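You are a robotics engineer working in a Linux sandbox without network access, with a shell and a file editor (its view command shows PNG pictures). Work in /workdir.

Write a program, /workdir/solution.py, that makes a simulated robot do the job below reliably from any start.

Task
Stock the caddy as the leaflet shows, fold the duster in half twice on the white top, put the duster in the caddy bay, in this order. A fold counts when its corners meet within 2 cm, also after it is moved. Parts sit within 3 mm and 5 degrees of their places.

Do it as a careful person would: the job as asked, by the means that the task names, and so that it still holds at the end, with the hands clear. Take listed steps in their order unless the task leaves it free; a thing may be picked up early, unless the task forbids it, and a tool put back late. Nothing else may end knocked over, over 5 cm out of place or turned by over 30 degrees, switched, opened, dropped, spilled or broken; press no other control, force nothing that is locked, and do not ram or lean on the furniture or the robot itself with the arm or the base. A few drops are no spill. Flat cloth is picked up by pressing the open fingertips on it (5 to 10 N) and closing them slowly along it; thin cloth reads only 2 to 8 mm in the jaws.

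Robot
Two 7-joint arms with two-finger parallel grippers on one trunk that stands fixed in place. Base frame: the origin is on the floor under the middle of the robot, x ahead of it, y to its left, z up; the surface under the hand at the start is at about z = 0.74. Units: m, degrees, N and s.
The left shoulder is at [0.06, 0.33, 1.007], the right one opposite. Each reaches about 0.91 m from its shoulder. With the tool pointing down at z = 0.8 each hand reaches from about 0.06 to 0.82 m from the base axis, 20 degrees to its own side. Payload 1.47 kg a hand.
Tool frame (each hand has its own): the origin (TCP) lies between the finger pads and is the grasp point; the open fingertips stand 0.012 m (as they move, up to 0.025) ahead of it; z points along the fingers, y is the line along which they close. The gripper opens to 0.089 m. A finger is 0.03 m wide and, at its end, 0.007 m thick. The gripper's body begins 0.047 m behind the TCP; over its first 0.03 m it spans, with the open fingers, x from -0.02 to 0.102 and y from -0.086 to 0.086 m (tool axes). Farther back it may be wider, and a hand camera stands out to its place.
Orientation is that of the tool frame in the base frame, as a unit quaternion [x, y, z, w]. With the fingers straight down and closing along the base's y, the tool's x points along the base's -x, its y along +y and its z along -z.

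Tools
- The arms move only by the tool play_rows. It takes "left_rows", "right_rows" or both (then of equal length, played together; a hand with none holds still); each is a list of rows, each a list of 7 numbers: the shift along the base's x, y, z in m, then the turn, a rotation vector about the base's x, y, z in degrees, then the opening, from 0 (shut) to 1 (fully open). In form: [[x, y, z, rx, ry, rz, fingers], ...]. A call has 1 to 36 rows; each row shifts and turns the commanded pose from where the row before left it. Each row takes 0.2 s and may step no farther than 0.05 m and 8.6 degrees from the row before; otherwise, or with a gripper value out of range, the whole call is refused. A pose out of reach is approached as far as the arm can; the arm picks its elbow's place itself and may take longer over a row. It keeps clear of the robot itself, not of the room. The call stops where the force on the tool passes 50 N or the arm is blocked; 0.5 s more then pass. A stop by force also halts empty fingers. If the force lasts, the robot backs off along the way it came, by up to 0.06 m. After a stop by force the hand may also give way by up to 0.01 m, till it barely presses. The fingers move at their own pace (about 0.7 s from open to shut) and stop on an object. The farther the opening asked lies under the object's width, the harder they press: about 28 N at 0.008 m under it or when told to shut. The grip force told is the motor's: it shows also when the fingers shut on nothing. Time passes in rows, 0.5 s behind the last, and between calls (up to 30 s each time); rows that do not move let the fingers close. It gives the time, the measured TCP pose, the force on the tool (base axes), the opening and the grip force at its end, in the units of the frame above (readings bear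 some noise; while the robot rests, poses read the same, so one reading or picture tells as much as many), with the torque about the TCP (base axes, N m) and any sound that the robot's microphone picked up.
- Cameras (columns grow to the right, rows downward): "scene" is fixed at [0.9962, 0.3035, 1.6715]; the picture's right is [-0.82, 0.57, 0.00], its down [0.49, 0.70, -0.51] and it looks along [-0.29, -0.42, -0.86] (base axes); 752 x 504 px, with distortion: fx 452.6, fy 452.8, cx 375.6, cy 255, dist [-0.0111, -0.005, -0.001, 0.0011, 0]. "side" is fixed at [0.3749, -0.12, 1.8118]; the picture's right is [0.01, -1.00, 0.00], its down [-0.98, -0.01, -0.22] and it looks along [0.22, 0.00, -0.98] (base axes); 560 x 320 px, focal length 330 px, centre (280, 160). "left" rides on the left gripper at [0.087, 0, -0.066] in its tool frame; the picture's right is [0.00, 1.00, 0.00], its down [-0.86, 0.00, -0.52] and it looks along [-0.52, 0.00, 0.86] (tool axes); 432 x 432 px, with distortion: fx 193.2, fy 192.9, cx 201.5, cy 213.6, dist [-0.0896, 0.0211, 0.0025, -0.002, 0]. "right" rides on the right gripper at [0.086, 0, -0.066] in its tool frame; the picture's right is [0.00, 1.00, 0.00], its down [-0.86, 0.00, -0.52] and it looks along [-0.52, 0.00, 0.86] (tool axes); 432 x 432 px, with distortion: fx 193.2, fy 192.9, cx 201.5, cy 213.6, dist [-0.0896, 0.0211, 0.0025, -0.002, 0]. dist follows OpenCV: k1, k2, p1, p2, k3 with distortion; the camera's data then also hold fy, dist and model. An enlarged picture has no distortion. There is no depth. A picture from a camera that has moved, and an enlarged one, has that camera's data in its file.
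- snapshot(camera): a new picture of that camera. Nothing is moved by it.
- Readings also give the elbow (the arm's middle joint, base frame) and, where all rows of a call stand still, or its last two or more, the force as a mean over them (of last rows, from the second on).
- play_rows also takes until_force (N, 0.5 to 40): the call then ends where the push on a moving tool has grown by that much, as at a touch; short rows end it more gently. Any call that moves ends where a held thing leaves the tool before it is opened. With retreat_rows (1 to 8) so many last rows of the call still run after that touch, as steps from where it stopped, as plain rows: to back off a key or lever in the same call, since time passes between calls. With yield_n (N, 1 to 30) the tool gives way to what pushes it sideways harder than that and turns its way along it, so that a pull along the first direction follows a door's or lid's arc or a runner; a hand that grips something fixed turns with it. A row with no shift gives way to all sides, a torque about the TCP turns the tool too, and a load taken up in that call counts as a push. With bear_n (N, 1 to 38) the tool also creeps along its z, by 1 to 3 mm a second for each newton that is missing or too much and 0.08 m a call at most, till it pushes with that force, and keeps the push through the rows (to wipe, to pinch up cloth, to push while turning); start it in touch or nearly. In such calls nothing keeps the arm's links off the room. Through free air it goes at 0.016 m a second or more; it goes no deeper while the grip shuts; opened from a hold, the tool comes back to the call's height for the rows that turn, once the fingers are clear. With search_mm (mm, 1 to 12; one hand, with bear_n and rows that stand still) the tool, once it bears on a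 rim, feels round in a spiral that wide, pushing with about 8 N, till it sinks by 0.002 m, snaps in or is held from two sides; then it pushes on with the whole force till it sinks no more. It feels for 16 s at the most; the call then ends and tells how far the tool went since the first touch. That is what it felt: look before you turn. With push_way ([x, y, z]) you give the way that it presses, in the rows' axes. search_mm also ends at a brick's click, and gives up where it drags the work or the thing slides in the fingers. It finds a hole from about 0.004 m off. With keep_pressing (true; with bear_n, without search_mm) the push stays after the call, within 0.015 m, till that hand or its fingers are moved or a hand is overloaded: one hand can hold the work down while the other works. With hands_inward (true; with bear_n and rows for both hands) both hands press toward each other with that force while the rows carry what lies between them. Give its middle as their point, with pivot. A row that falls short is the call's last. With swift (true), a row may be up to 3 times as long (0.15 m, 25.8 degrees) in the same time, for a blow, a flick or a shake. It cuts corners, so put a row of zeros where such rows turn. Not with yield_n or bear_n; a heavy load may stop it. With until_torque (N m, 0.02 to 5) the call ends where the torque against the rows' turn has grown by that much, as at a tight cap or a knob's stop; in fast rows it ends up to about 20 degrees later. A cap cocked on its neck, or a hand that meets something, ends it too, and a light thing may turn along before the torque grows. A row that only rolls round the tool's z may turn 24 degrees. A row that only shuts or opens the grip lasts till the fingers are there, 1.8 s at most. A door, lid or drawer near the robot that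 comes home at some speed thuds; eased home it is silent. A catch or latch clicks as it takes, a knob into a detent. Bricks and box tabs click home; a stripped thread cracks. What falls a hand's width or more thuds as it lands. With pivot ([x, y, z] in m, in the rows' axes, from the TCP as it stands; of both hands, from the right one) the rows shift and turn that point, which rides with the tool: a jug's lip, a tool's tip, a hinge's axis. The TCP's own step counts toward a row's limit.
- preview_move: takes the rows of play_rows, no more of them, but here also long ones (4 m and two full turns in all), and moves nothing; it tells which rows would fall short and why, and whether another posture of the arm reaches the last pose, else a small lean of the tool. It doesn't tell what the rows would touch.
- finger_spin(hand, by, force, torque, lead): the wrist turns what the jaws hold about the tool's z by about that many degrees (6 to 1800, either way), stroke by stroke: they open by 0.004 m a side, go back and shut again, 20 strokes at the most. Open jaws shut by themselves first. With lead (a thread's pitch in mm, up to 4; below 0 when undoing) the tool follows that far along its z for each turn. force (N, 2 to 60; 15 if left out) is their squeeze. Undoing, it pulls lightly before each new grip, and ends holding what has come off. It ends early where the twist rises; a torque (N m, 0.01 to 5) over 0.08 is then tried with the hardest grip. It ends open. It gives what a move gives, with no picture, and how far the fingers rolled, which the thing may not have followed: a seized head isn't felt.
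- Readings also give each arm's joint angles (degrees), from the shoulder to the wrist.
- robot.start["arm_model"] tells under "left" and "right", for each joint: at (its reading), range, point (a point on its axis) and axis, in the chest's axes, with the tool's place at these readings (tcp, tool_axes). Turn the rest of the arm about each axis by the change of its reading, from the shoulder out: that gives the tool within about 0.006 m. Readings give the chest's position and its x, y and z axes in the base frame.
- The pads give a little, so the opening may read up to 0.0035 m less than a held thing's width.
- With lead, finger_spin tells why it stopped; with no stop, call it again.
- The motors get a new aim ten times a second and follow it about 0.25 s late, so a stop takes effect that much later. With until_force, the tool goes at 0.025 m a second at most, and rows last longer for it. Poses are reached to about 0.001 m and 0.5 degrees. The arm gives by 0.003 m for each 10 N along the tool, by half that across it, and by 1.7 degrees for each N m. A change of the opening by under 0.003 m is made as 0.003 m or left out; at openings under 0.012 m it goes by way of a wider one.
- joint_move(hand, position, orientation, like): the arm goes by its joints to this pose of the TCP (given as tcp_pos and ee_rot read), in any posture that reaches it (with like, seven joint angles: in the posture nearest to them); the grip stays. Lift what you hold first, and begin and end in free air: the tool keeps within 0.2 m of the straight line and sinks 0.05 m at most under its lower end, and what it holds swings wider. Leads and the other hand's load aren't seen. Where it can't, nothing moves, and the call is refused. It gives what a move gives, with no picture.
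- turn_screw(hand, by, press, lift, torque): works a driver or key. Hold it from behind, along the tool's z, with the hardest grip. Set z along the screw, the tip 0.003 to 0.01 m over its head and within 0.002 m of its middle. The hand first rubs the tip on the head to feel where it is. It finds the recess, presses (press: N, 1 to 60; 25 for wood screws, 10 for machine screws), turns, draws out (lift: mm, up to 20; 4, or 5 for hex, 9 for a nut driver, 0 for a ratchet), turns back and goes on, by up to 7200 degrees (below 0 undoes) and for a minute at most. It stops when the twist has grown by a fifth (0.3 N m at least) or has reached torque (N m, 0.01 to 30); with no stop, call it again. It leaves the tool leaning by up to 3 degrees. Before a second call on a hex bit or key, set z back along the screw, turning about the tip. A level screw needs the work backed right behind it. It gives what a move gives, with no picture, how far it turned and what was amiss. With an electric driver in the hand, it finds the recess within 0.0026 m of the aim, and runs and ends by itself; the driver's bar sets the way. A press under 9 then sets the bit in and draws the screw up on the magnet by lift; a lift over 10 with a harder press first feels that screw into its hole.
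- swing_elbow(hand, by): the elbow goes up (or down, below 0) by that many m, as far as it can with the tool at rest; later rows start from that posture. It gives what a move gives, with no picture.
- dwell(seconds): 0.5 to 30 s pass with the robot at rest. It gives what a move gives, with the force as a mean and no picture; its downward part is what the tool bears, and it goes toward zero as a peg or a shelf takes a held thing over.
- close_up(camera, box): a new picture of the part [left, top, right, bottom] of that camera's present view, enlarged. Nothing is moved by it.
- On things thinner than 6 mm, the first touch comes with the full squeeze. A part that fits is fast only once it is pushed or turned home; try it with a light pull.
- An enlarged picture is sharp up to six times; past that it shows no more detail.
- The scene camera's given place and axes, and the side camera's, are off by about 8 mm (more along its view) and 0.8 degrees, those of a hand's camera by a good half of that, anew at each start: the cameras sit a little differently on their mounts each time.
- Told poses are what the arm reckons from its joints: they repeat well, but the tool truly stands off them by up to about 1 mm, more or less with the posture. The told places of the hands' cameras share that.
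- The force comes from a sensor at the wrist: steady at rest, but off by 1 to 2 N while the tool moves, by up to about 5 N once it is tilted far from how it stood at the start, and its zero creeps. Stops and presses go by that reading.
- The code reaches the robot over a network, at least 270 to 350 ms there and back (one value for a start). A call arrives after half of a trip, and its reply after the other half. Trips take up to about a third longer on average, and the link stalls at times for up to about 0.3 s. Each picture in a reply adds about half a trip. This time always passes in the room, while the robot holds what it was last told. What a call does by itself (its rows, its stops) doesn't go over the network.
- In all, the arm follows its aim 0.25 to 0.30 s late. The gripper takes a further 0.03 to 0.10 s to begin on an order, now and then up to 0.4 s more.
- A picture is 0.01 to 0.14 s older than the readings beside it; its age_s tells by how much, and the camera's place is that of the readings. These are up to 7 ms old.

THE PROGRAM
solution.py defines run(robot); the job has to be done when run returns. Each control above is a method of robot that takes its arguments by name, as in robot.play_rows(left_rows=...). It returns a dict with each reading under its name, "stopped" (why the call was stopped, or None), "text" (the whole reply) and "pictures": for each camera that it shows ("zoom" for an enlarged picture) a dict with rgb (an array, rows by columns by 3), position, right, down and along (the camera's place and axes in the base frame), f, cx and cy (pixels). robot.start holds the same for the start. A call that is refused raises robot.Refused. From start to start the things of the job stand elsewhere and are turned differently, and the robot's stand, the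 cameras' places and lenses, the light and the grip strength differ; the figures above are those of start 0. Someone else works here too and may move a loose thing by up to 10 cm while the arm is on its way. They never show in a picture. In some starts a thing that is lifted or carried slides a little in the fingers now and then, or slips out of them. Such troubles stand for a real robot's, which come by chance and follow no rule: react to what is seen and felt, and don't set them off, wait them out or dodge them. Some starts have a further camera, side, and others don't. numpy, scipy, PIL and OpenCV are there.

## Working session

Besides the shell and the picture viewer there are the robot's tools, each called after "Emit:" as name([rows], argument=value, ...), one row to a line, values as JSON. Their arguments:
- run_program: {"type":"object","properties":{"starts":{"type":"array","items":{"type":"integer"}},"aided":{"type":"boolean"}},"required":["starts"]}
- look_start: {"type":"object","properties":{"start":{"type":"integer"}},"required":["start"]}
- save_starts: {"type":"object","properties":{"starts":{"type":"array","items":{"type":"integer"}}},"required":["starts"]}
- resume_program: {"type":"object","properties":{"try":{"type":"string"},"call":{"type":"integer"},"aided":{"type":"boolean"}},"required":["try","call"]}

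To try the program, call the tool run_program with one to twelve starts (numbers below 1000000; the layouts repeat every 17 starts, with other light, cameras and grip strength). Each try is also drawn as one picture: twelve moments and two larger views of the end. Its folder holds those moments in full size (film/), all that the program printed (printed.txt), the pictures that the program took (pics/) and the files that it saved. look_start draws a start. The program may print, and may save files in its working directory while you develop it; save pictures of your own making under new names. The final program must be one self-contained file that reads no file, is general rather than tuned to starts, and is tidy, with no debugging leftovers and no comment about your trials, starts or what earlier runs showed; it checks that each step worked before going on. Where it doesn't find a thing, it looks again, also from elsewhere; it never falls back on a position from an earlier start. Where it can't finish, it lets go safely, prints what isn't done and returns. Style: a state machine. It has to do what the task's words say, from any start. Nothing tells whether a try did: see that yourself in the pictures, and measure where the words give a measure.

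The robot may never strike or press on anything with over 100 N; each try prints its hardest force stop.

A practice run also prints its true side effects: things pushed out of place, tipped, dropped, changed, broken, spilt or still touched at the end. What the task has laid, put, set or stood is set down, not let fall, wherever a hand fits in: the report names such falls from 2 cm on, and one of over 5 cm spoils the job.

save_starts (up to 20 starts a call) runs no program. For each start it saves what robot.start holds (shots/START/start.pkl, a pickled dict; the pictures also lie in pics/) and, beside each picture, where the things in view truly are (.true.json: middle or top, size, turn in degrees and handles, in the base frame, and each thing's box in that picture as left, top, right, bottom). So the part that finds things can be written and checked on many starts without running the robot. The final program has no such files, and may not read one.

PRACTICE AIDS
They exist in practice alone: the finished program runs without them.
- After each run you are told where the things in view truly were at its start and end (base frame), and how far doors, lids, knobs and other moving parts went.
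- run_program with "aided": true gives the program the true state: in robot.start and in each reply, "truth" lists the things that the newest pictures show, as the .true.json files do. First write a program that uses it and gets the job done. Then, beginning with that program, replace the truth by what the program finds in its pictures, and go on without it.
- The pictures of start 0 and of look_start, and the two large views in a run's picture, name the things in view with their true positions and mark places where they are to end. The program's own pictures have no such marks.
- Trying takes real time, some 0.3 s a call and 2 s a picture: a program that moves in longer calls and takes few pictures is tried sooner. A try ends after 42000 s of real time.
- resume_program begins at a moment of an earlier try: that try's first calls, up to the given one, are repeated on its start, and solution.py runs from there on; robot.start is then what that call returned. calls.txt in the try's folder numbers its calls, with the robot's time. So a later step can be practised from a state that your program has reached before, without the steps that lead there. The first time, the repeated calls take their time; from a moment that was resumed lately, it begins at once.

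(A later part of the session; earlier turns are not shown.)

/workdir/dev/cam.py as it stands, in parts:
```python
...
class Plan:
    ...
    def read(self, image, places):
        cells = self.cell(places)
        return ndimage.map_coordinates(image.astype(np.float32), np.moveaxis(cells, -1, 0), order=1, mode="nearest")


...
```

Emit:
run_program(starts=[102,103,104,105,106,107,108,109,110,111,112,113])

```text
start 102: the program ran to its end; ended at 1053 s after 448 calls; force stops 0; side effects: none; picture: runs/080_start102/film.png
truly, at the start (base frame, m): spare capacitor middle [0.53, -0.204, 0.766], turned -77.0 degrees; spare capacitor middle [0.597, -0.179, 0.766], turned -100.0 degrees; spare capacitor middle [0.543, -0.076, 0.766], turned -68.0 degrees; spare capacitor middle [0.641, 0.015, 0.766], turned -92.0 degrees; spare capacitor middle [0.717, -0.109, 0.766], turned -126.0 degrees; spare bearing middle [0.538, -0.142, 0.745], turned -66.0 degrees; spare bearing middle [0.692, -0.05, 0.745], turned -89.0 degrees; spare bearing middle [0.626, -0.114, 0.745], turned -80.0 degrees; rubber bobbin middle [0.56, -0.011, 0.753], turned -83.0 degrees; rubber bobbin middle [0.682, -0.19, 0.753], turned -89.0 degrees; duster middle [0.671, 0.211, 0.761], its own corners [[0.72, 0.25, 0.741], [0.786, 0.159, 0.742], [0.646, 0.246, 0.792], [0.588, 0.315, 0.744]], 22% lying open; white top top [0.845, -0.065, 0.74], turned -90.0 degrees; caddy bay top [0.649, -0.375, 0.746], turned -90.0 degrees
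truly, at the end (base frame, m): spare capacitor middle [0.857, -0.472, 0.772], turned -87.0 degrees; spare capacitor middle [0.857, -0.423, 0.772], turned -105.0 degrees; spare capacitor middle [0.857, -0.376, 0.772], turned -81.0 degrees; spare capacitor middle [0.857, -0.279, 0.772], turned -107.0 degrees; spare capacitor middle [0.857, -0.327, 0.772], turned -135.0 degrees; spare bearing middle [0.799, -0.327, 0.773], turned -77.0 degrees; spare bearing middle [0.799, -0.374, 0.773], turned -103.0 degrees; spare bearing middle [0.799, -0.278, 0.773], turned -94.0 degrees; rubber bobbin middle [0.799, -0.423, 0.781], turned -104.0 degrees; rubber bobbin middle [0.798, -0.472, 0.781], turned -96.0 degrees; duster middle [0.643, -0.374, 0.75], its own corners [[0.559, -0.443, 0.747], [0.559, -0.437, 0.748], [0.563, -0.44, 0.753], [0.565, -0.441, 0.756]], 26% lying open; white top top [0.845, -0.065, 0.74], turned -90.0 degrees; caddy bay top [0.65, -0.375, 0.746], turned -90.0 degrees; wooden caddy middle [0.711, -0.375, 0.769], turned -90.0 degrees
FOLD_TWICE: the fingers did not get hold of both layers
Done: the caddy is stocked and the duster lies folded in its bay.

start 103: the program ran to its end; ended at 1215 s after 503 calls; force stops 0; side effects: none; picture: runs/080_start103/film.png
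truly, at the start (base frame, m): spare capacitor middle [0.579, -0.215, 0.766], turned -86.0 degrees; spare capacitor middle [0.614, -0.169, 0.766], turned -72.0 degrees; spare capacitor middle [0.562, -0.079, 0.766], turned -84.0 degrees; spare capacitor middle [0.717, 0.067, 0.766], turned -66.0 degrees; spare capacitor middle [0.699, -0.122, 0.766], turned -102.0 degrees; spare bearing middle [0.687, -0.037, 0.745], turned -79.0 degrees; spare bearing middle [0.759, -0.164, 0.745], turned -69.0 degrees; spare bearing middle [0.75, 0.007, 0.745], turned -61.0 degrees; rubber bobbin middle [0.647, 0.057, 0.753], turned -66.0 degrees; rubber bobbin middle [0.703, -0.19, 0.753], turned -94.0 degrees; duster middle [0.671, 0.211, 0.761], its own corners [[0.72, 0.25, 0.741], [0.786, 0.159, 0.742], [0.646, 0.246, 0.792], [0.588, 0.315, 0.744]], 22% lying open; white top top [0.845, -0.065, 0.74], turned -90.0 degrees; caddy bay top [0.649, -0.375, 0.746], turned -90.0 degrees; parts bin middle [0.153, 0.777, 1.01], turned -13.0 degrees
truly, at the end (base frame, m): spare capacitor middle [0.856, -0.471, 0.772], turned -84.0 degrees; spare capacitor middle [0.857, -0.423, 0.772], turned -79.0 degrees; spare capacitor middle [0.857, -0.375, 0.772], turned -96.0 degrees; spare capacitor middle [0.855, -0.278, 0.772], turned -82.0 degrees; spare capacitor middle [0.857, -0.326, 0.772], turned -112.0 degrees; spare bearing middle [0.799, -0.374, 0.773], turned -89.0 degrees; spare bearing middle [0.798, -0.278, 0.773], turned -76.0 degrees; spare bearing middle [0.798, -0.326, 0.773], turned -74.0 degrees; rubber bobbin middle [0.798, -0.471, 0.781], turned -84.0 degrees; rubber bobbin middle [0.798, -0.422, 0.781], turned -105.0 degrees; duster middle [0.649, -0.371, 0.749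], its own corners [[0.573, -0.448, 0.747], [0.576, -0.454, 0.754], [0.569, -0.45, 0.754], [0.571, -0.444, 0.751]], 26% lying open; white top top [0.845, -0.065, 0.74], turned -90.0 degrees; caddy bay top [0.649, -0.375, 0.746], turned -90.0 degrees; wooden caddy middle [0.71, -0.375, 0.769], turned -90.0 degrees
FOLD_TWICE: the fingers did not get hold of both layers
Done: the caddy is stocked and the duster lies folded in its bay.

start 104: the program ran to its end; ended at 730 s after 323 calls; force stops 0; side effects: none; picture: runs/080_start104/film.png
truly, at the start (base frame, m): spare capacitor middle [0.63, -0.081, 0.766], turned -117.0 degrees; spare capacitor middle [0.622, -0.154, 0.766], turned -89.0 degrees; spare capacitor middle [0.704, -0.001, 0.766], turned -84.0 degrees; spare capacitor middle [0.651, 0.044, 0.766], turned -57.0 degrees; spare capacitor middle [0.758, -0.216, 0.766], turned -73.0 degrees; spare bearing middle [0.546, -0.13, 0.745], turned -67.0 degrees; spare bearing middle [0.695, -0.066, 0.745], turned -104.0 degrees; spare bearing middle [0.767, -0.116, 0.745], turned -64.0 degrees; rubber bobbin middle [0.574, -0.046, 0.753], turned -102.0 degrees; rubber bobbin middle [0.702, -0.204, 0.753], turned -101.0 degrees; duster middle [0.671, 0.211, 0.761], its own corners [[0.72, 0.25, 0.741], [0.786, 0.159, 0.742], [0.646, 0.246, 0.792], [0.588, 0.315, 0.744]], 22% lying open; white top top [0.845, -0.065, 0.74], turned -90.0 degrees; caddy bay top [0.649, -0.375, 0.746], turned -90.0 degrees
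truly, at the end (base frame, m): spare capacitor middle [0.856, -0.471, 0.772], turned -132.0 degrees; spare capacitor middle [0.857, -0.375, 0.772], turned -97.0 degrees; spare capacitor middle [0.857, -0.422, 0.772], turned -97.0 degrees; spare capacitor middle [0.857, -0.326, 0.772], turned -75.0 degrees; spare capacitor middle [0.857, -0.279, 0.772], turned -77.0 degrees; spare bearing middle [0.798, -0.278, 0.773], turned -78.0 degrees; spare bearing middle [0.798, -0.326, 0.773], turned -116.0 degrees; spare bearing middle [0.799, -0.374, 0.773], turned -71.0 degrees; rubber bobbin middle [0.798, -0.422, 0.781], turned -116.0 degrees; rubber bobbin middle [0.798, -0.47, 0.781], turned -106.0 degrees; duster middle [0.644, -0.374, 0.751], its own corners [[0.563, -0.443, 0.751], [0.565, -0.44, 0.75], [0.558, -0.442, 0.747], [0.565, -0.442, 0.754]], 26% lying open; white top top [0.845, -0.065, 0.74], turned -90.0 degrees; caddy bay top [0.649, -0.375, 0.746], turned -90.0 degrees; wooden caddy middle [0.71, -0.375, 0.769], turned -90.0 degrees
Done: the caddy is stocked and the duster lies folded in its bay.

start 105: the program ran to its end; ended at 5413 s after 1965 calls; force stops 0; side effects: none; picture: runs/080_start105/film.png
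truly, at the start (base frame, m): spare capacitor middle [0.548, -0.193, 0.766], turned -87.0 degrees; spare capacitor middle [0.653, -0.166, 0.766], turned -114.0 degrees; spare capacitor middle [0.678, 0.064, 0.766], turned -128.0 degrees; spare capacitor middle [0.766, -0.102, 0.766], turned -54.0 degrees; spare capacitor middle [0.764, -0.191, 0.766], turned -120.0 degrees; spare bearing middle [0.706, -0.071, 0.745], turned -85.0 degrees; spare bearing middle [0.596, -0.124, 0.745], turned -72.0 degrees; spare bearing middle [0.54, -0.128, 0.745], turned -92.0 degrees; rubber bobbin middle [0.624, -0.019, 0.753], turned -110.0 degrees; rubber bobbin middle [0.822, -0.156, 0.753], turned -71.0 degrees; duster middle [0.671, 0.211, 0.761], its own corners [[0.72, 0.25, 0.741], [0.786, 0.159, 0.742], [0.646, 0.246, 0.792], [0.588, 0.315, 0.744]], 22% lying open; white top top [0.845, -0.065, 0.74], turned -90.0 degrees; caddy bay top [0.649, -0.375, 0.746], turned -90.0 degrees
truly, at the end (base frame, m): spare capacitor middle [0.857, -0.423, 0.772], turned -93.0 degrees; spare capacitor middle [0.857, -0.472, 0.772], turned -119.0 degrees; spare capacitor middle [0.857, -0.327, 0.772], turned -149.0 degrees; spare capacitor middle [0.857, -0.375, 0.772], turned -62.0 degrees; spare capacitor middle [0.857, -0.278, 0.772], turned -127.0 degrees; spare bearing middle [0.799, -0.328, 0.773], turned -96.0 degrees; spare bearing middle [0.799, -0.279, 0.773], turned -82.0 degrees; spare bearing middle [0.798, -0.375, 0.773], turned -104.0 degrees; rubber bobbin middle [0.798, -0.471, 0.781], turned -35.0 degrees; rubber bobbin middle [0.799, -0.422, 0.781], turned -75.0 degrees; duster middle [0.642, -0.372, 0.751], its own corners [[0.563, -0.447, 0.75], [0.569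, -0.443, 0.754], [0.561, -0.449, 0.747], [0.564, -0.444, 0.749]], 27% lying open; white top top [0.845, -0.065, 0.74], turned -90.0 degrees; caddy bay top [0.65, -0.375, 0.746], turned -90.0 degrees; wooden caddy middle [0.71, -0.375, 0.769], turned -90.0 degrees
STOCK: something slipped out of the fingers
FOLD_TWICE: the fingers did not get hold of both layers
FOLD_TWICE: the fingers did not get hold of both layers
FOLD_TWICE: the fingers did not get hold of both layers
Done: the caddy is stocked and the duster lies folded in its bay.

start 106: the program ran to its end; ended at 985 s after 411 calls; force stops 0; side effects: none; picture: runs/080_start106/film.png
truly, at the start (base frame, m): spare capacitor middle [0.636, -0.142, 0.766], turned -112.0 degrees; spare capacitor middle [0.608, -0.211, 0.766], turned -108.0 degrees; spare capacitor middle [0.57, -0.075, 0.766], turned -87.0 degrees; spare capacitor middle [0.752, -0.113, 0.766], turned -59.0 degrees; spare capacitor middle [0.695, -0.098, 0.766], turned -87.0 degrees; spare bearing middle [0.571, -0.146, 0.745], turned -111.0 degrees; spare bearing middle [0.701, -0.045, 0.745], turned -53.0 degrees; spare bearing middle [0.632, -0.068, 0.745], turned -124.0 degrees; rubber bobbin middle [0.562, 0.015, 0.753], turned -125.0 degrees; rubber bobbin middle [0.689, -0.184, 0.753], turned -107.0 degrees; duster middle [0.671, 0.211, 0.761], its own corners [[0.72, 0.25, 0.741], [0.786, 0.159, 0.742], [0.646, 0.246, 0.792], [0.588, 0.315, 0.744]], 22% lying open; white top top [0.845, -0.065, 0.74], turned -90.0 degrees; caddy bay top [0.649, -0.375, 0.746], turned -90.0 degrees
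truly, at the end (base frame, m): spare capacitor middle [0.857, -0.327, 0.772], turned -120.0 degrees; spare capacitor middle [0.857, -0.423, 0.772], turned -117.0 degrees; spare capacitor middle [0.857, -0.471, 0.772], turned -99.0 degrees; spare capacitor middle [0.857, -0.375, 0.772], turned -67.0 degrees; spare capacitor middle [0.857, -0.279, 0.772], turned -97.0 degrees; spare bearing middle [0.799, -0.279, 0.773], turned -120.0 degrees; spare bearing middle [0.799, -0.327, 0.773], turned -68.0 degrees; spare bearing middle [0.799, -0.375, 0.773], turned -138.0 degrees; rubber bobbin middle [0.799, -0.471, 0.781], turned -145.0 degrees; rubber bobbin middle [0.798, -0.423, 0.781], turned -116.0 degrees; duster middle [0.648, -0.374, 0.751], its own corners [[0.563, -0.44, 0.749], [0.563, -0.444, 0.747], [0.566, -0.439, 0.763], [0.564, -0.438, 0.761]], 26% lying open; white top top [0.845, -0.065, 0.74], turned -90.0 degrees; caddy bay top [0.65, -0.375, 0.746], turned -90.0 degrees; wooden caddy middle [0.71, -0.375, 0.769], turned -90.0 degrees
FOLD_ONCE: the hands did not get to where the duster is laid
Done: the caddy is stocked and the duster lies folded in its bay.

start 107: the program ran to its end; ended at 708 s after 301 calls; force stops 0; side effects: none; picture: runs/080_start107/film.png
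truly, at the start (base frame, m): spare capacitor middle [0.654, -0.118, 0.766], turned -117.0 degrees; spare capacitor middle [0.648, -0.212, 0.766], turned -85.0 degrees; spare capacitor middle [0.63, -0.054, 0.766], turned -76.0 degrees; spare capacitor middle [0.628, 0.006, 0.766], turned -57.0 degrees; spare capacitor middle [0.737, -0.125, 0.766], turned -104.0 degrees; spare bearing middle [0.551, -0.143, 0.745], turned -98.0 degrees; spare bearing middle [0.732, -0.071, 0.745], turned -122.0 degrees; spare bearing middle [0.752, -0.188, 0.745], turned -77.0 degrees; rubber bobbin middle [0.566, -0.075, 0.753], turned -108.0 degrees; rubber bobbin middle [0.785, -0.1, 0.753], turned -90.0 degrees; duster middle [0.671, 0.211, 0.761], its own corners [[0.72, 0.25, 0.741], [0.786, 0.159, 0.742], [0.646, 0.246, 0.792], [0.588, 0.315, 0.744]], 22% lying open; white top top [0.845, -0.065, 0.74], turned -90.0 degrees; caddy bay top [0.649, -0.375, 0.746], turned -90.0 degrees
truly, at the end (base frame, m): spare capacitor middle [0.856, -0.279, 0.772], turned -131.0 degrees; spare capacitor middle [0.857, -0.375, 0.772], turned -91.0 degrees; spare capacitor middle [0.857, -0.47, 0.772], turned -87.0 degrees; spare capacitor middle [0.857, -0.327, 0.772], turned -73.0 degrees; spare capacitor middle [0.856, -0.422, 0.772], turned -107.0 degrees; spare bearing middle [0.798, -0.278, 0.773], turned -110.0 degrees; spare bearing middle [0.798, -0.326, 0.773], turned -134.0 degrees; spare bearing middle [0.765, -0.283, 0.78], turned -79.0 degrees; rubber bobbin middle [0.566, -0.075, 0.753], turned -108.0 degrees; rubber bobbin middle [0.785, -0.1, 0.753], turned -90.0 degrees; duster middle [0.671, 0.211, 0.761], its own corners [[0.72, 0.25, 0.741], [0.786, 0.159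, 0.742], [0.646, 0.246, 0.792], [0.588, 0.315, 0.744]], 22% lying open; white top top [0.845, -0.065, 0.74], turned -90.0 degrees; caddy bay top [0.649, -0.375, 0.746], turned -90.0 degrees; wooden caddy middle [0.71, -0.375, 0.769], turned -90.0 degrees
STOCK: a part was no longer where it had been seen
STOCK: something slipped out of the fingers
Not done: 3 of the caddy's places are not stocked.
Not done: the duster is not folded twice and in the bay.

start 108: the program ran to its end; ended at 1176 s after 512 calls; force stops 0; side effects: none; picture: runs/080_start108/film.png
truly, at the start (base frame, m): spare capacitor middle [0.542, -0.207, 0.766], turned -85.0 degrees; spare capacitor middle [0.588, -0.213, 0.766], turned -94.0 degrees; spare capacitor middle [0.668, -0.069, 0.766], turned -91.0 degrees; spare capacitor middle [0.686, 0.042, 0.766], turned -109.0 degrees; spare capacitor middle [0.692, -0.143, 0.766], turned -90.0 degrees; spare bearing middle [0.584, -0.136, 0.745], turned -94.0 degrees; spare bearing middle [0.642, -0.127, 0.745], turned -71.0 degrees; spare bearing middle [0.702, -0.014, 0.745], turned -74.0 degrees; rubber bobbin middle [0.587, -0.027, 0.753], turned -70.0 degrees; rubber bobbin middle [0.656, -0.2, 0.753], turned -76.0 degrees; duster middle [0.671, 0.211, 0.761], its own corners [[0.72, 0.25, 0.741], [0.786, 0.159, 0.742], [0.646, 0.246, 0.792], [0.588, 0.315, 0.744]], 22% lying open; white top top [0.845, -0.065, 0.74], turned -90.0 degrees; caddy bay top [0.649, -0.375, 0.746], turned -90.0 degrees
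truly, at the end (base frame, m): spare capacitor middle [0.859, -0.422, 0.772], turned -95.0 degrees; spare capacitor middle [0.859, -0.47, 0.772], turned -101.0 degrees; spare capacitor middle [0.858, -0.326, 0.772], turned -104.0 degrees; spare capacitor middle [0.857, -0.278, 0.772], turned -124.0 degrees; spare capacitor middle [0.858, -0.374, 0.772], turned -97.0 degrees; spare bearing middle [0.8, -0.326, 0.773], turned -105.0 degrees; spare bearing middle [0.8, -0.278, 0.773], turned -78.0 degrees; spare bearing middle [0.8, -0.374, 0.773], turned -85.0 degrees; rubber bobbin middle [0.801, -0.422, 0.781], turned -82.0 degrees; rubber bobbin middle [0.8, -0.471, 0.781], turned -83.0 degrees; duster middle [0.643, -0.373, 0.75], its own corners [[0.548, -0.436, 0.748], [0.555, -0.437, 0.759], [0.56, -0.441, 0.758], [0.562, -0.447, 0.747]], 26% lying open; white top top [0.845, -0.065, 0.74], turned -90.0 degrees; caddy bay top [0.651, -0.375, 0.746], turned -90.0 degrees; wooden caddy middle [0.712, -0.375, 0.769], turned -90.0 degrees
STOCK: something slipped out of the fingers
Done: the caddy is stocked and the duster lies folded in its bay.

start 109: the program ran to its end; ended at 5614 s after 2149 calls; force stops 0; side effects: none; picture: runs/080_start109/film.png
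truly, at the start (base frame, m): spare capacitor middle [0.561, -0.218, 0.766], turned -85.0 degrees; spare capacitor middle [0.648, -0.207, 0.766], turned -61.0 degrees; spare capacitor middle [0.597, -0.07, 0.766], turned -101.0 degrees; spare capacitor middle [0.749, -0.069, 0.766], turned -81.0 degrees; spare capacitor middle [0.76, -0.175, 0.766], turned -119.0 degrees; spare bearing middle [0.576, -0.139, 0.745], turned -58.0 degrees; spare bearing middle [0.647, -0.137, 0.745], turned -109.0 degrees; spare bearing middle [0.698, -0.052, 0.745], turned -93.0 degrees; rubber bobbin middle [0.573, -0.012, 0.753], turned -65.0 degrees; rubber bobbin middle [0.705, -0.163, 0.753], turned -113.0 degrees; duster middle [0.671, 0.211, 0.761], its own corners [[0.72, 0.25, 0.741], [0.786, 0.159, 0.742], [0.646, 0.246, 0.792], [0.588, 0.315, 0.744]], 22% lying open; white top top [0.845, -0.065, 0.74], turned -90.0 degrees; caddy bay top [0.649, -0.375, 0.746], turned -90.0 degrees; wooden caddy middle [0.71, -0.375, 0.769], turned -90.0 degrees
truly, at the end (base frame, m): spare capacitor middle [0.858, -0.47, 0.772], turned -92.0 degrees; spare capacitor middle [0.858, -0.326, 0.772], turned -65.0 degrees; spare capacitor middle [0.858, -0.422, 0.772], turned -110.0 degrees; spare capacitor middle [0.858, -0.278, 0.772], turned -91.0 degrees; spare capacitor middle [0.858, -0.374, 0.772], turned -127.0 degrees; spare bearing middle [0.799, -0.278, 0.773], turned -69.0 degrees; spare bearing middle [0.799, -0.326, 0.773], turned -116.0 degrees; spare bearing middle [0.799, -0.374, 0.773], turned -105.0 degrees; rubber bobbin middle [0.8, -0.422, 0.781], turned -75.0 degrees; rubber bobbin middle [0.8, -0.47, 0.781], turned -122.0 degrees; duster middle [0.642, -0.374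, 0.751], its own corners [[0.562, -0.45, 0.747], [0.564, -0.442, 0.752], [0.565, -0.445, 0.753], [0.57, -0.444, 0.757]], 25% lying open; white top top [0.845, -0.065, 0.74], turned -90.0 degrees; caddy bay top [0.651, -0.375, 0.746], turned -90.0 degrees; wooden caddy middle [0.711, -0.375, 0.769], turned -90.0 degrees
FOLD_TWICE: the fingers did not get hold of both layers
FOLD_ONCE: a pose was not reached
FOLD_ONCE: the duster slipped out of the fingers
FOLD_TWICE: the fingers did not get hold of both layers
Done: the caddy is stocked and the duster lies folded in its bay.

start 110: the program ran to its end; ended at 5545 s after 2016 calls; force stops 0; side effects: none; picture: runs/080_start110/film.png
truly, at the start (base frame, m): spare capacitor middle [0.588, -0.136, 0.766], turned -88.0 degrees; spare capacitor middle [0.623, -0.209, 0.766], turned -94.0 degrees; spare capacitor middle [0.583, -0.075, 0.766], turned -66.0 degrees; spare capacitor middle [0.655, -0.052, 0.766], turned -114.0 degrees; spare capacitor middle [0.739, -0.106, 0.766], turned -76.0 degrees; spare bearing middle [0.534, -0.13, 0.745], turned -76.0 degrees; spare bearing middle [0.717, -0.041, 0.745], turned -115.0 degrees; spare bearing middle [0.748, 0.026, 0.745], turned -65.0 degrees; rubber bobbin middle [0.541, 0.033, 0.753], turned -64.0 degrees; rubber bobbin middle [0.757, -0.169, 0.753], turned -66.0 degrees; duster middle [0.671, 0.211, 0.761], its own corners [[0.72, 0.25, 0.741], [0.786, 0.159, 0.742], [0.646, 0.246, 0.792], [0.588, 0.315, 0.744]], 22% lying open; white top top [0.845, -0.065, 0.74], turned -90.0 degrees; caddy bay top [0.649, -0.375, 0.746], turned -90.0 degrees
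truly, at the end (base frame, m): spare capacitor middle [0.857, -0.28, 0.772], turned -99.0 degrees; spare capacitor middle [0.856, -0.375, 0.772], turned -101.0 degrees; spare capacitor middle [0.857, -0.423, 0.772], turned -79.0 degrees; spare capacitor middle [0.857, -0.471, 0.772], turned -124.0 degrees; spare capacitor middle [0.857, -0.327, 0.772], turned -84.0 degrees; spare bearing middle [0.799, -0.326, 0.773], turned -89.0 degrees; spare bearing middle [0.798, -0.375, 0.773], turned -131.0 degrees; spare bearing middle [0.798, -0.279, 0.773], turned -76.0 degrees; rubber bobbin middle [0.798, -0.422, 0.781], turned -81.0 degrees; rubber bobbin middle [0.798, -0.471, 0.781], turned -75.0 degrees; duster middle [0.646, -0.374, 0.751], its own corners [[0.565, -0.44, 0.751], [0.566, -0.434, 0.76], [0.558, -0.439, 0.747], [0.566, -0.439, 0.749]], 26% lying open; white top top [0.845, -0.065, 0.74], turned -90.0 degrees; caddy bay top [0.65, -0.375, 0.746], turned -90.0 degrees; wooden caddy middle [0.71, -0.375, 0.769], turned -90.0 degrees
FOLD_TWICE: the fingers did not get hold of both layers
FOLD_TWICE: the fingers did not get hold of both layers
FOLD_TWICE: the fingers did not get hold of both layers
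FOLD_ONCE: the duster slipped out of the fingers
Done: the caddy is stocked and the duster lies folded in its bay.

start 111: the program ran to its end; ended at 1046 s after 443 calls; force stops 0; side effects: none; picture: runs/080_start111/film.png
truly, at the start (base frame, m): spare capacitor middle [0.556, -0.219, 0.766], turned -99.0 degrees; spare capacitor middle [0.62, -0.219, 0.766], turned -94.0 degrees; spare capacitor middle [0.706, -0.058, 0.766], turned -105.0 degrees; spare capacitor middle [0.63, -0.08, 0.766], turned -93.0 degrees; spare capacitor middle [0.81, -0.203, 0.766], turned -104.0 degrees; spare bearing middle [0.554, -0.125, 0.745], turned -76.0 degrees; spare bearing middle [0.753, -0.141, 0.745], turned -80.0 degrees; spare bearing middle [0.656, -0.144, 0.745], turned -94.0 degrees; rubber bobbin middle [0.595, -0.02, 0.753], turned -90.0 degrees; rubber bobbin middle [0.685, -0.212, 0.753], turned -97.0 degrees; duster middle [0.671, 0.211, 0.761], its own corners [[0.72, 0.25, 0.741], [0.786, 0.159, 0.742], [0.646, 0.246, 0.792], [0.588, 0.315, 0.744]], 22% lying open; white top top [0.845, -0.065, 0.74], turned -90.0 degrees; caddy bay top [0.649, -0.375, 0.746], turned -90.0 degrees
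truly, at the end (base frame, m): spare capacitor middle [0.856, -0.423, 0.772], turned -107.0 degrees; spare capacitor middle [0.856, -0.472, 0.772], turned -151.0 degrees; spare capacitor middle [0.856, -0.328, 0.772], turned -118.0 degrees; spare capacitor middle [0.856, -0.376, 0.772], turned -108.0 degrees; spare capacitor middle [0.857, -0.28, 0.772], turned -109.0 degrees; spare bearing middle [0.798, -0.327, 0.773], turned -89.0 degrees; spare bearing middle [0.797, -0.375, 0.773], turned -86.0 degrees; spare bearing middle [0.798, -0.28, 0.773], turned -103.0 degrees; rubber bobbin middle [0.798, -0.422, 0.781], turned -105.0 degrees; rubber bobbin middle [0.797, -0.471, 0.781], turned -177.0 degrees; duster middle [0.645, -0.375, 0.751], its own corners [[0.56, -0.445, 0.747], [0.571, -0.446, 0.749], [0.567, -0.445, 0.749], [0.567, -0.447, 0.756]], 26% lying open; white top top [0.845, -0.065, 0.74], turned -90.0 degrees; caddy bay top [0.649, -0.375, 0.746], turned -90.0 degrees; wooden caddy middle [0.71, -0.375, 0.769], turned -90.0 degrees
STOCK: a part was no longer where it had been seen
FOLD_TWICE: the fingers did not get hold of both layers
Done: the caddy is stocked and the duster lies folded in its bay.

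start 112: the program ran to its end; ended at 843 s after 382 calls; force stops 0; side effects: none; picture: runs/080_start112/film.png
truly, at the start (base frame, m): spare capacitor middle [0.572, -0.195, 0.766], turned -98.0 degrees; spare capacitor middle [0.757, -0.123, 0.766], turned -105.0 degrees; spare capacitor middle [0.549, -0.072, 0.766], turned -66.0 degrees; spare capacitor middle [0.635, 0.04, 0.766], turned -106.0 degrees; spare capacitor middle [0.709, -0.127, 0.766], turned -91.0 degrees; spare bearing middle [0.56, -0.139, 0.745], turned -72.0 degrees; spare bearing middle [0.645, -0.141, 0.745], turned -124.0 degrees; spare bearing middle [0.724, -0.056, 0.745], turned -74.0 degrees; rubber bobbin middle [0.646, -0.024, 0.753], turned -84.0 degrees; rubber bobbin middle [0.807, -0.126, 0.753], turned -99.0 degrees; duster middle [0.671, 0.211, 0.761], its own corners [[0.72, 0.25, 0.741], [0.786, 0.159, 0.742], [0.646, 0.246, 0.792], [0.588, 0.315, 0.744]], 22% lying open; white top top [0.845, -0.065, 0.74], turned -90.0 degrees; caddy bay top [0.649, -0.375, 0.746], turned -90.0 degrees
truly, at the end (base frame, m): spare capacitor middle [0.857, -0.471, 0.772], turned -103.0 degrees; spare capacitor middle [0.857, -0.375, 0.772], turned -113.0 degrees; spare capacitor middle [0.858, -0.279, 0.772], turned -79.0 degrees; spare capacitor middle [0.857, -0.423, 0.772], turned -124.0 degrees; spare capacitor middle [0.858, -0.327, 0.772], turned -99.0 degrees; spare bearing middle [0.799, -0.279, 0.773], turned -82.0 degrees; spare bearing middle [0.799, -0.326, 0.773], turned -133.0 degrees; spare bearing middle [0.799, -0.375, 0.773], turned -87.0 degrees; rubber bobbin middle [0.799, -0.422, 0.781], turned -100.0 degrees; rubber bobbin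 middle [0.798, -0.471, 0.781], turned -105.0 degrees; duster middle [0.648, -0.372, 0.751], its own corners [[0.564, -0.436, 0.749], [0.563, -0.441, 0.747], [0.566, -0.437, 0.753], [0.563, -0.436, 0.751]], 26% lying open; white top top [0.845, -0.065, 0.74], turned -90.0 degrees; caddy bay top [0.65, -0.375, 0.746], turned -90.0 degrees; wooden caddy middle [0.711, -0.375, 0.769], turned -90.0 degrees
Done: the caddy is stocked and the duster lies folded in its bay.

start 113: the program ran to its end; ended at 1193 s after 520 calls; force stops 0; side effects: none; picture: runs/080_start113/film.png
truly, at the start (base frame, m): spare capacitor middle [0.596, -0.123, 0.766], turned -112.0 degrees; spare capacitor middle [0.619, -0.211, 0.766], turned -123.0 degrees; spare capacitor middle [0.541, -0.205, 0.766], turned -72.0 degrees; spare capacitor middle [0.664, 0.048, 0.766], turned -122.0 degrees; spare capacitor middle [0.733, -0.141, 0.766], turned -78.0 degrees; spare bearing middle [0.534, -0.131, 0.745], turned -95.0 degrees; spare bearing middle [0.728, -0.028, 0.745], turned -54.0 degrees; spare bearing middle [0.654, -0.125, 0.745], turned -88.0 degrees; rubber bobbin middle [0.645, -0.041, 0.753], turned -110.0 degrees; rubber bobbin middle [0.72, -0.203, 0.753], turned -109.0 degrees; duster middle [0.671, 0.211, 0.761], its own corners [[0.72, 0.25, 0.741], [0.786, 0.159, 0.742], [0.646, 0.246, 0.792], [0.588, 0.315, 0.744]], 22% lying open; white top top [0.845, -0.065, 0.74], turned -90.0 degrees; caddy bay top [0.649, -0.375, 0.746], turned -90.0 degrees; wooden caddy middle [0.71, -0.375, 0.769], turned -90.0 degrees
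truly, at the end (base frame, m): spare capacitor middle [0.857, -0.279, 0.772], turned -123.0 degrees; spare capacitor middle [0.857, -0.375, 0.772], turned -132.0 degrees; spare capacitor middle [0.857, -0.471, 0.772], turned 135.0 degrees; spare capacitor middle [0.857, -0.327, 0.772], turned -139.0 degrees; spare capacitor middle [0.856, -0.423, 0.772], turned -81.0 degrees; spare bearing middle [0.798, -0.327, 0.773], turned -106.0 degrees; spare bearing middle [0.799, -0.375, 0.773], turned -70.0 degrees; spare bearing middle [0.799, -0.278, 0.773], turned -98.0 degrees; rubber bobbin middle [0.799, -0.422, 0.781], turned -121.0 degrees; rubber bobbin middle [0.799, -0.471, 0.781], turned -107.0 degrees; duster middle [0.64, -0.373, 0.75], its own corners [[0.558, -0.446, 0.747], [0.547, -0.438, 0.747], [0.56, -0.44, 0.751], [0.561, -0.441, 0.755]], 27% lying open; white top top [0.845, -0.065, 0.74], turned -90.0 degrees; caddy bay top [0.65, -0.375, 0.746], turned -90.0 degrees; wooden caddy middle [0.711, -0.375, 0.769], turned -90.0 degrees
STOCK: something slipped out of the fingers
STOCK: something slipped out of the fingers
Done: the caddy is stocked and the duster lies folded in its bay.
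```

```bash
cd /workdir; ls runs/080_start107 runs/080_start107/pics | head -20; ls runs/080_start107/pics | tail -5; cat > dev/ends.py <<'E'
import math,itertools
C={102:[[0.559, -0.443, 0.747], [0.559, -0.437, 0.748], [0.563, -0.44, 0.753], [0.565, -0.441, 0.756]],
103:[[0.573, -0.448, 0.747], [0.576, -0.454, 0.754], [0.569, -0.45, 0.754], [0.571, -0.444, 0.751]],
104:[[0.563, -0.443, 0.751], [0.565, -0.44, 0.75], [0.558, -0.442, 0.747], [0.565, -0.442, 0.754]],
105:[[0.563, -0.447, 0.75], [0.569, -0.443, 0.754], [0.561, -0.449, 0.747], [0.564, -0.444, 0.749]],
106:[[0.563, -0.44, 0.749], [0.563, -0.444, 0.747], [0.566, -0.439, 0.763], [0.564, -0.438, 0.761]],
108:[[0.548, -0.436, 0.748], [0.555, -0.437, 0.759], [0.56, -0.441, 0.758], [0.562, -0.447, 0.747]],
109:[[0.562, -0.45, 0.747], [0.564, -0.442, 0.752], [0.565, -0.445, 0.753], [0.57, -0.444, 0.757]],
110:[[0.565, -0.44, 0.751], [0.566, -0.434, 0.76], [0.558, -0.439, 0.747], [0.566, -0.439, 0.749]],
111:[[0.56, -0.445, 0.747], [0.571, -0.446, 0.749], [0.567, -0.445, 0.749], [0.567, -0.447, 0.756]],
112:[[0.564, -0.436, 0.749], [0.563, -0.441, 0.747], [0.566, -0.437, 0.753], [0.563, -0.436, 0.751]],
113:[[0.558, -0.446, 0.747], [0.547, -0.438, 0.747], [0.56, -0.44, 0.751], [0.561, -0.441, 0.755]]}
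for k,c in C.items(): print(k,round(1e3*max(math.dist(a,b) for a,b in itertools.combinations(c,2)),1))
E
python3 dev/ends.py; cat runs/080_start107/printed.txt; sed -n 120,200p runs/080_start107/calls.txt | cut -c1-150
```

```text
runs/080_start107:
calls.txt
film
film.png
pics
printed.txt
solution.py

runs/080_start107/pics:
000_left.json
000_left.png
000_right.json
000_right.png
000_scene.json
000_scene.png
000_side.json
000_side.png
005_left.json
005_left.png
010_right.json
341_zoom.png
343_zoom.json
343_zoom.png
345_zoom.json
345_zoom.png
102 11.0
103 11.6
104 9.9
105 12.2
106 17.0
108 17.8
109 14.1
110 16.1
111 11.6
112 7.8
113 16.4
STOCK: a part was no longer where it had been seen
STOCK: something slipped out of the fingers
Not done: 3 of the caddy's places are not stocked.
Not done: the duster is not folded twice and in the bay.
120 209.3 s play_rows
121 211.7 s play_rows
122 215.8 s play_rows
123 216.1 s close_up
124 216.6 s close_up
125 218.2 s play_rows
126 219.8 s play_rows
127 222.2 s play_rows
128 224.4 s play_rows
129 225.9 s play_rows
130 227.9 s play_rows
131 230.7 s play_rows
132 231.0 s close_up
133 233.4 s play_rows
134 234.6 s play_rows
135 234.9 s close_up
136 238.4 s play_rows
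137 240.7 s play_rows
138 245.5 s play_rows
139 246.5 s play_rows
140 246.8 s close_up
141 247.3 s close_up
142 249.1 s play_rows
143 251.4 s play_rows
144 252.8 s play_rows
145 254.2 s play_rows
146 256.6 s play_rows
147 256.9 s close_up
148 260.1 s play_rows
149 261.1 s play_rows
150 261.4 s close_up
151 265.0 s play_rows
152 266.8 s play_rows
153 269.7 s play_rows
154 271.1 s play_rows
155 272.1 s play_rows
156 273.8 s play_rows
157 274.1 s close_up
158 276.3 s play_rows
159 276.6 s close_up
160 279.3 s play_rows
161 279.7 s close_up
162 282.2 s play_rows
163 282.6 s close_up
164 287.6 s play_rows
165 287.9 s close_up
166 290.7 s play_rows
167 291.0 s close_up
168 293.6 s play_rows
169 293.9 s close_up
170 296.9 s play_rows
171 297.2 s close_up
172 300.9 s play_rows
173 301.2 s close_up
174 303.9 s play_rows
175 304.2 s close_up
176 306.4 s play_rows
177 306.7 s close_up
178 308.9 s play_rows
179 309.2 s close_up
180 341.1 s play_rows
181 342.9 s play_rows
182 347.5 s joint_move
183 348.5 s play_rows
184 348.9 s close_up
185 351.7 s play_rows
186 352.0 s close_up
187 354.6 s play_rows
188 354.9 s close_up
189 357.9 s play_rows
190 358.2 s close_up
191 360.8 s play_rows
192 361.1 s close_up
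193 364.3 s play_rows
194 364.6 s close_up
195 367.0 s play_rows
196 367.3 s close_up
197 370.1 s play_rows
198 370.4 s close_up
199 398.0 s play_rows
200 398.3 s close_up
```

View /workdir/runs/080_start107/film.png

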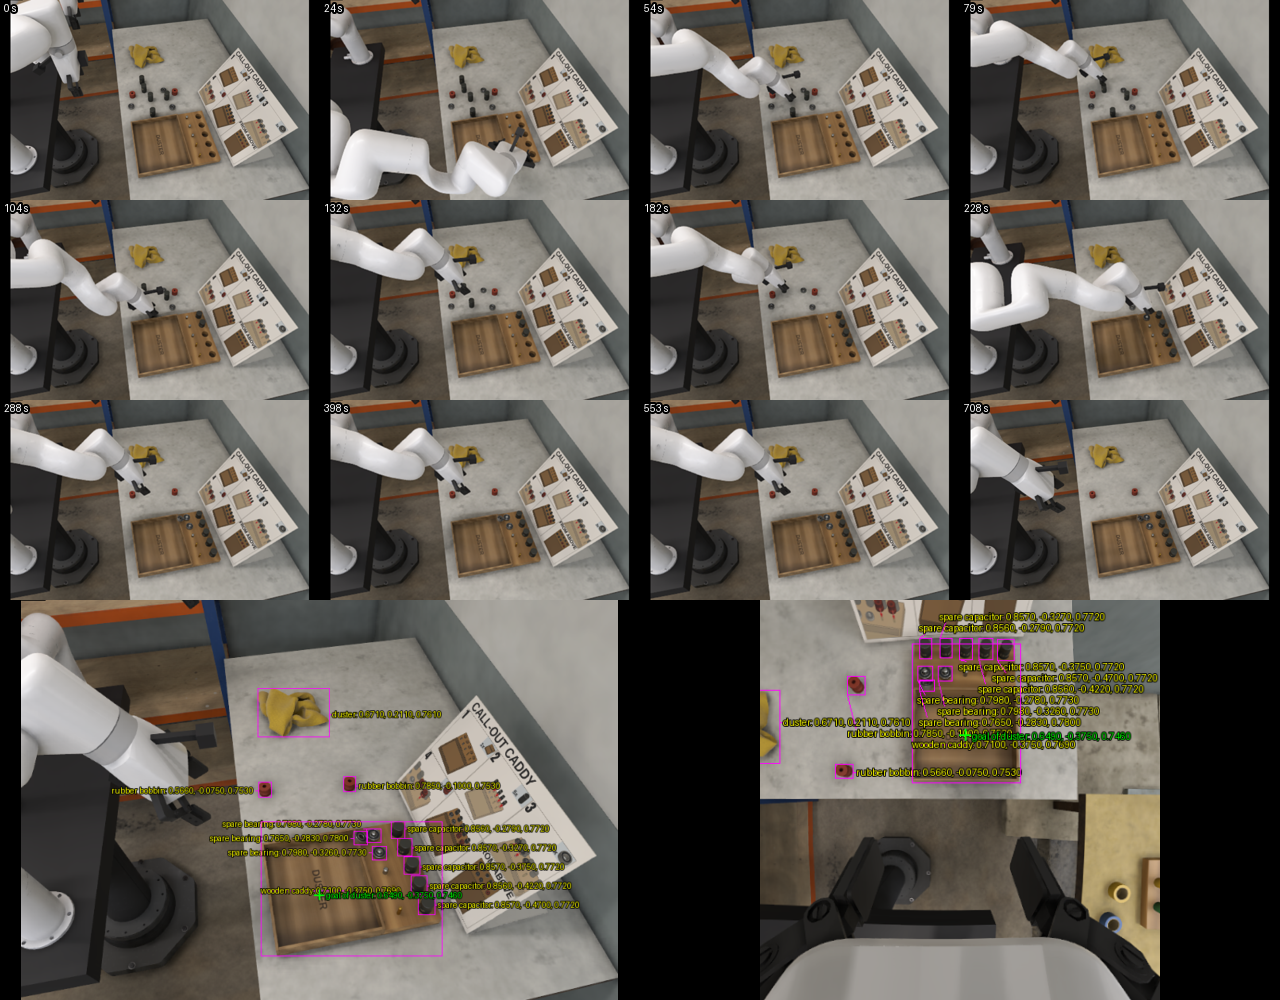

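View /workdir/runs/080_start108/film.png

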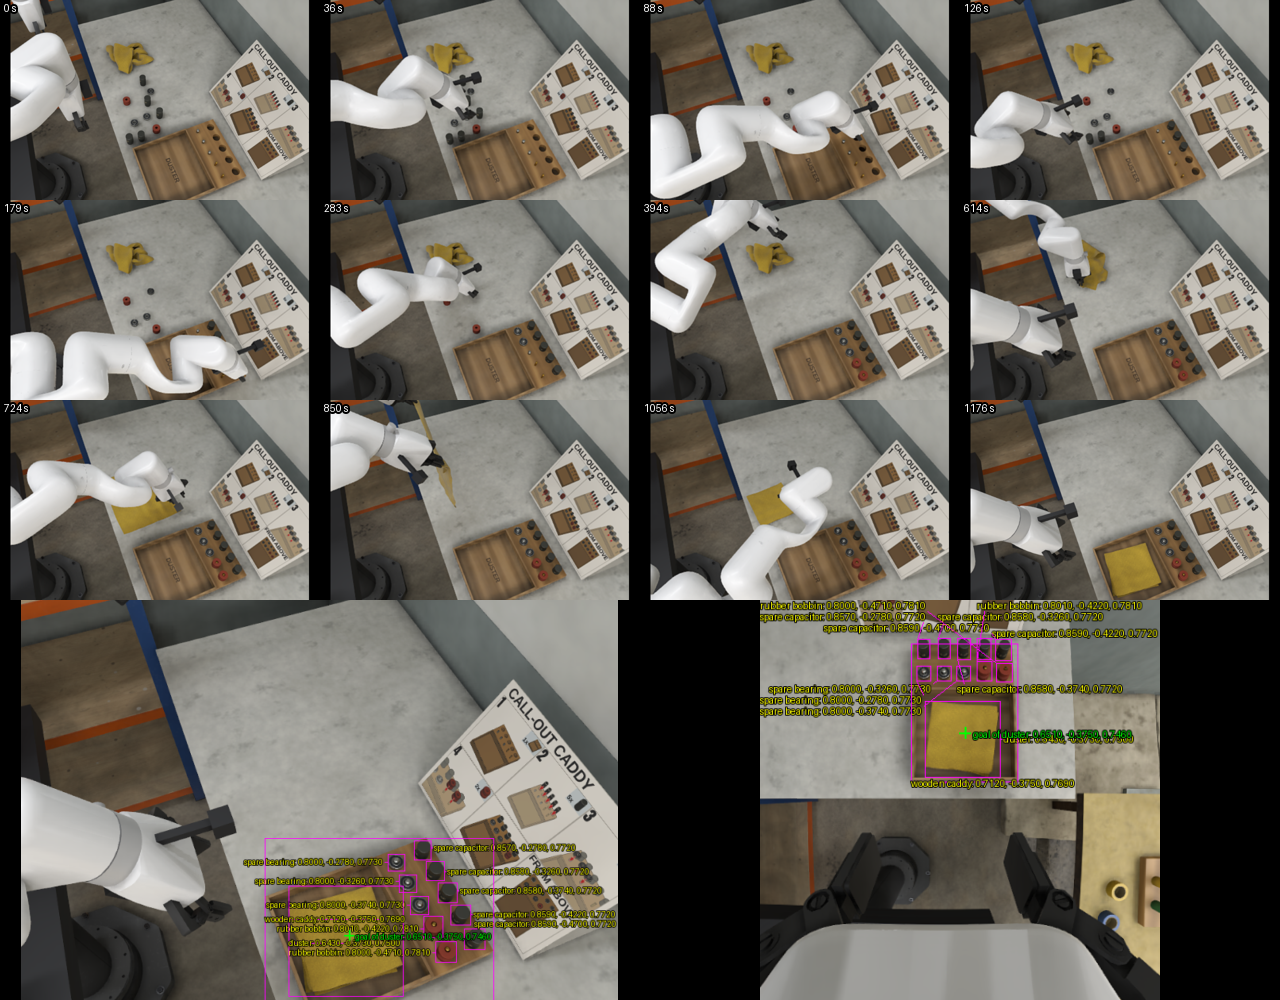

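```bash
cd /workdir/dev; cat > an3.py <<'E'
import glob,re,os
n=0
for run in sorted(glob.glob('/workdir/runs/*')):
    if not os.path.exists(run+'/log.txt'): continue
    L=open(run+'/log.txt').read().split('\n')
    if not any('STATE FIND_CADDY' in l for l in L): continue
    n+=1; state=kind=None
    for i,l in enumerate(L):
        if '# STATE' in l: state=l.split()[2]
        if '# pick' in l: kind=l.split()[2]
        if 'TROUBLE' in l and 'slipped' in l and state=='STOCK':
            p=[x for x in L[:i] if ' play_' in x][-2:]
            g=lambda x:(re.search(r't([\d.]+)/',x)[1],[round(float(v),3) for v in re.search(r'\|r\[([^]]*)\]',x)[1].split()])
            print(run[14:],kind,g(p[0])[1],'->',g(p[1])[1],round(float(g(p[1])[0])-float(g(p[0])[0]),1), 'ok' if any('CHECK_STOCK' in x for x in L[i:]) else 'FAIL')
print(n)
E
python3 an3.py; grep -n "fall\|drop" /workdir/runs/080*/printed.txt
```

```text
041_start4 bearing [0.567, -0.181, 0.769] -> [0.751, -0.363, 0.836] 3.9 FAIL
041_start8 bobbin [0.54, 0.033, 0.773] -> [0.74, -0.405, 0.819] 5.7 ok
041_start9 bearing [0.553, -0.125, 0.769] -> [0.645, -0.191, 0.804] 2.5 ok
043_start14 bearing [0.717, -0.062, 0.77] -> [0.741, -0.185, 0.823] 2.6 ok
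043_start15 capacitor [0.62, -0.212, 0.799] -> [0.65, -0.229, 0.854] 2.0 ok
043_start28 capacitor [0.539, -0.205, 0.8] -> [0.666, -0.301, 0.854] 3.1 ok
043_start28 bearing [0.726, -0.029, 0.77] -> [0.738, -0.126, 0.808] 2.4 ok
045_start34 bobbin [0.559, -0.011, 0.772] -> [0.623, -0.136, 0.808] 2.8 ok
045_start35 capacitor [0.714, 0.066, 0.799] -> [0.818, -0.256, 0.869] 4.7 ok
045_start41 capacitor [0.559, -0.217, 0.799] -> [0.731, -0.382, 0.855] 4.0 FAIL
046_start30 bobbin [0.574, 0.037, 0.773] -> [0.736, -0.387, 0.828] 5.4 ok
046_start41 capacitor [0.56, -0.221, 0.798] -> [0.669, -0.322, 0.854] 2.8 ok
046_start41 bearing [0.645, -0.137, 0.769] -> [0.736, -0.28, 0.835] 3.1 ok
047_start37 bearing [0.535, -0.127, 0.769] -> [0.59, -0.185, 0.82] 2.0 ok
065_start48 capacitor [0.548, -0.203, 0.799] -> [0.721, -0.339, 0.855] 3.5 ok
065_start53 bobbin [0.571, -0.045, 0.773] -> [0.739, -0.408, 0.829] 4.7 ok
074_start62 capacitor [0.731, -0.143, 0.797] -> [0.819, -0.406, 0.874] 3.9 ok
074_start62 bearing [0.727, -0.031, 0.769] -> [0.738, -0.129, 0.807] 2.2 ok
079_start67 capacitor [0.69, -0.014, 0.798] -> [0.769, -0.252, 0.875] 3.9 ok
079_start72 capacitor [0.797, -0.078, 0.799] -> [0.817, -0.278, 0.876] 3.4 ok
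079_start73 bearing [0.548, -0.144, 0.769] -> [0.636, -0.198, 0.82] 2.3 ok
079_start76 bearing [0.531, -0.133, 0.769] -> [0.627, -0.192, 0.815] 2.4 ok
81
```

```bash
cd /workdir; ls runs/080_start107/pics | grep png | tail -12 | tr '\n' ' '; cat runs/080_start107/pics/345_zoom.json | head -c 600; python3 -c "
import cv2,numpy as np,glob
fs=sorted(glob.glob('/workdir/runs/080_start107/pics/*zoom.png'))[-9:]
ims=[cv2.resize(cv2.imread(f),(420,420)) for f in fs]; print(cv2.imread(fs[0]).shape)
cv2.imwrite('/workdir/v/a.png',np.vstack([np.hstack(ims[i:i+3]) for i in (0,3,6)]))"
```

```text
319_zoom.png 321_zoom.png 323_zoom.png 325_zoom.png 331_zoom.png 333_zoom.png 335_zoom.png 337_zoom.png 339_zoom.png 341_zoom.png 343_zoom.png 345_zoom.png {"position": [0.6003, -0.3808, 1.0698], "right": [-0.0006, -1.0, -0.0008], "down": [-0.9998, 0.0006, 0.0193], "along": [-0.0193, 0.0008, -0.9998], "f": 281.9, "cx": 216.5, "cy": 289.0, "age_s": 0.021}(432, 432, 3)
```

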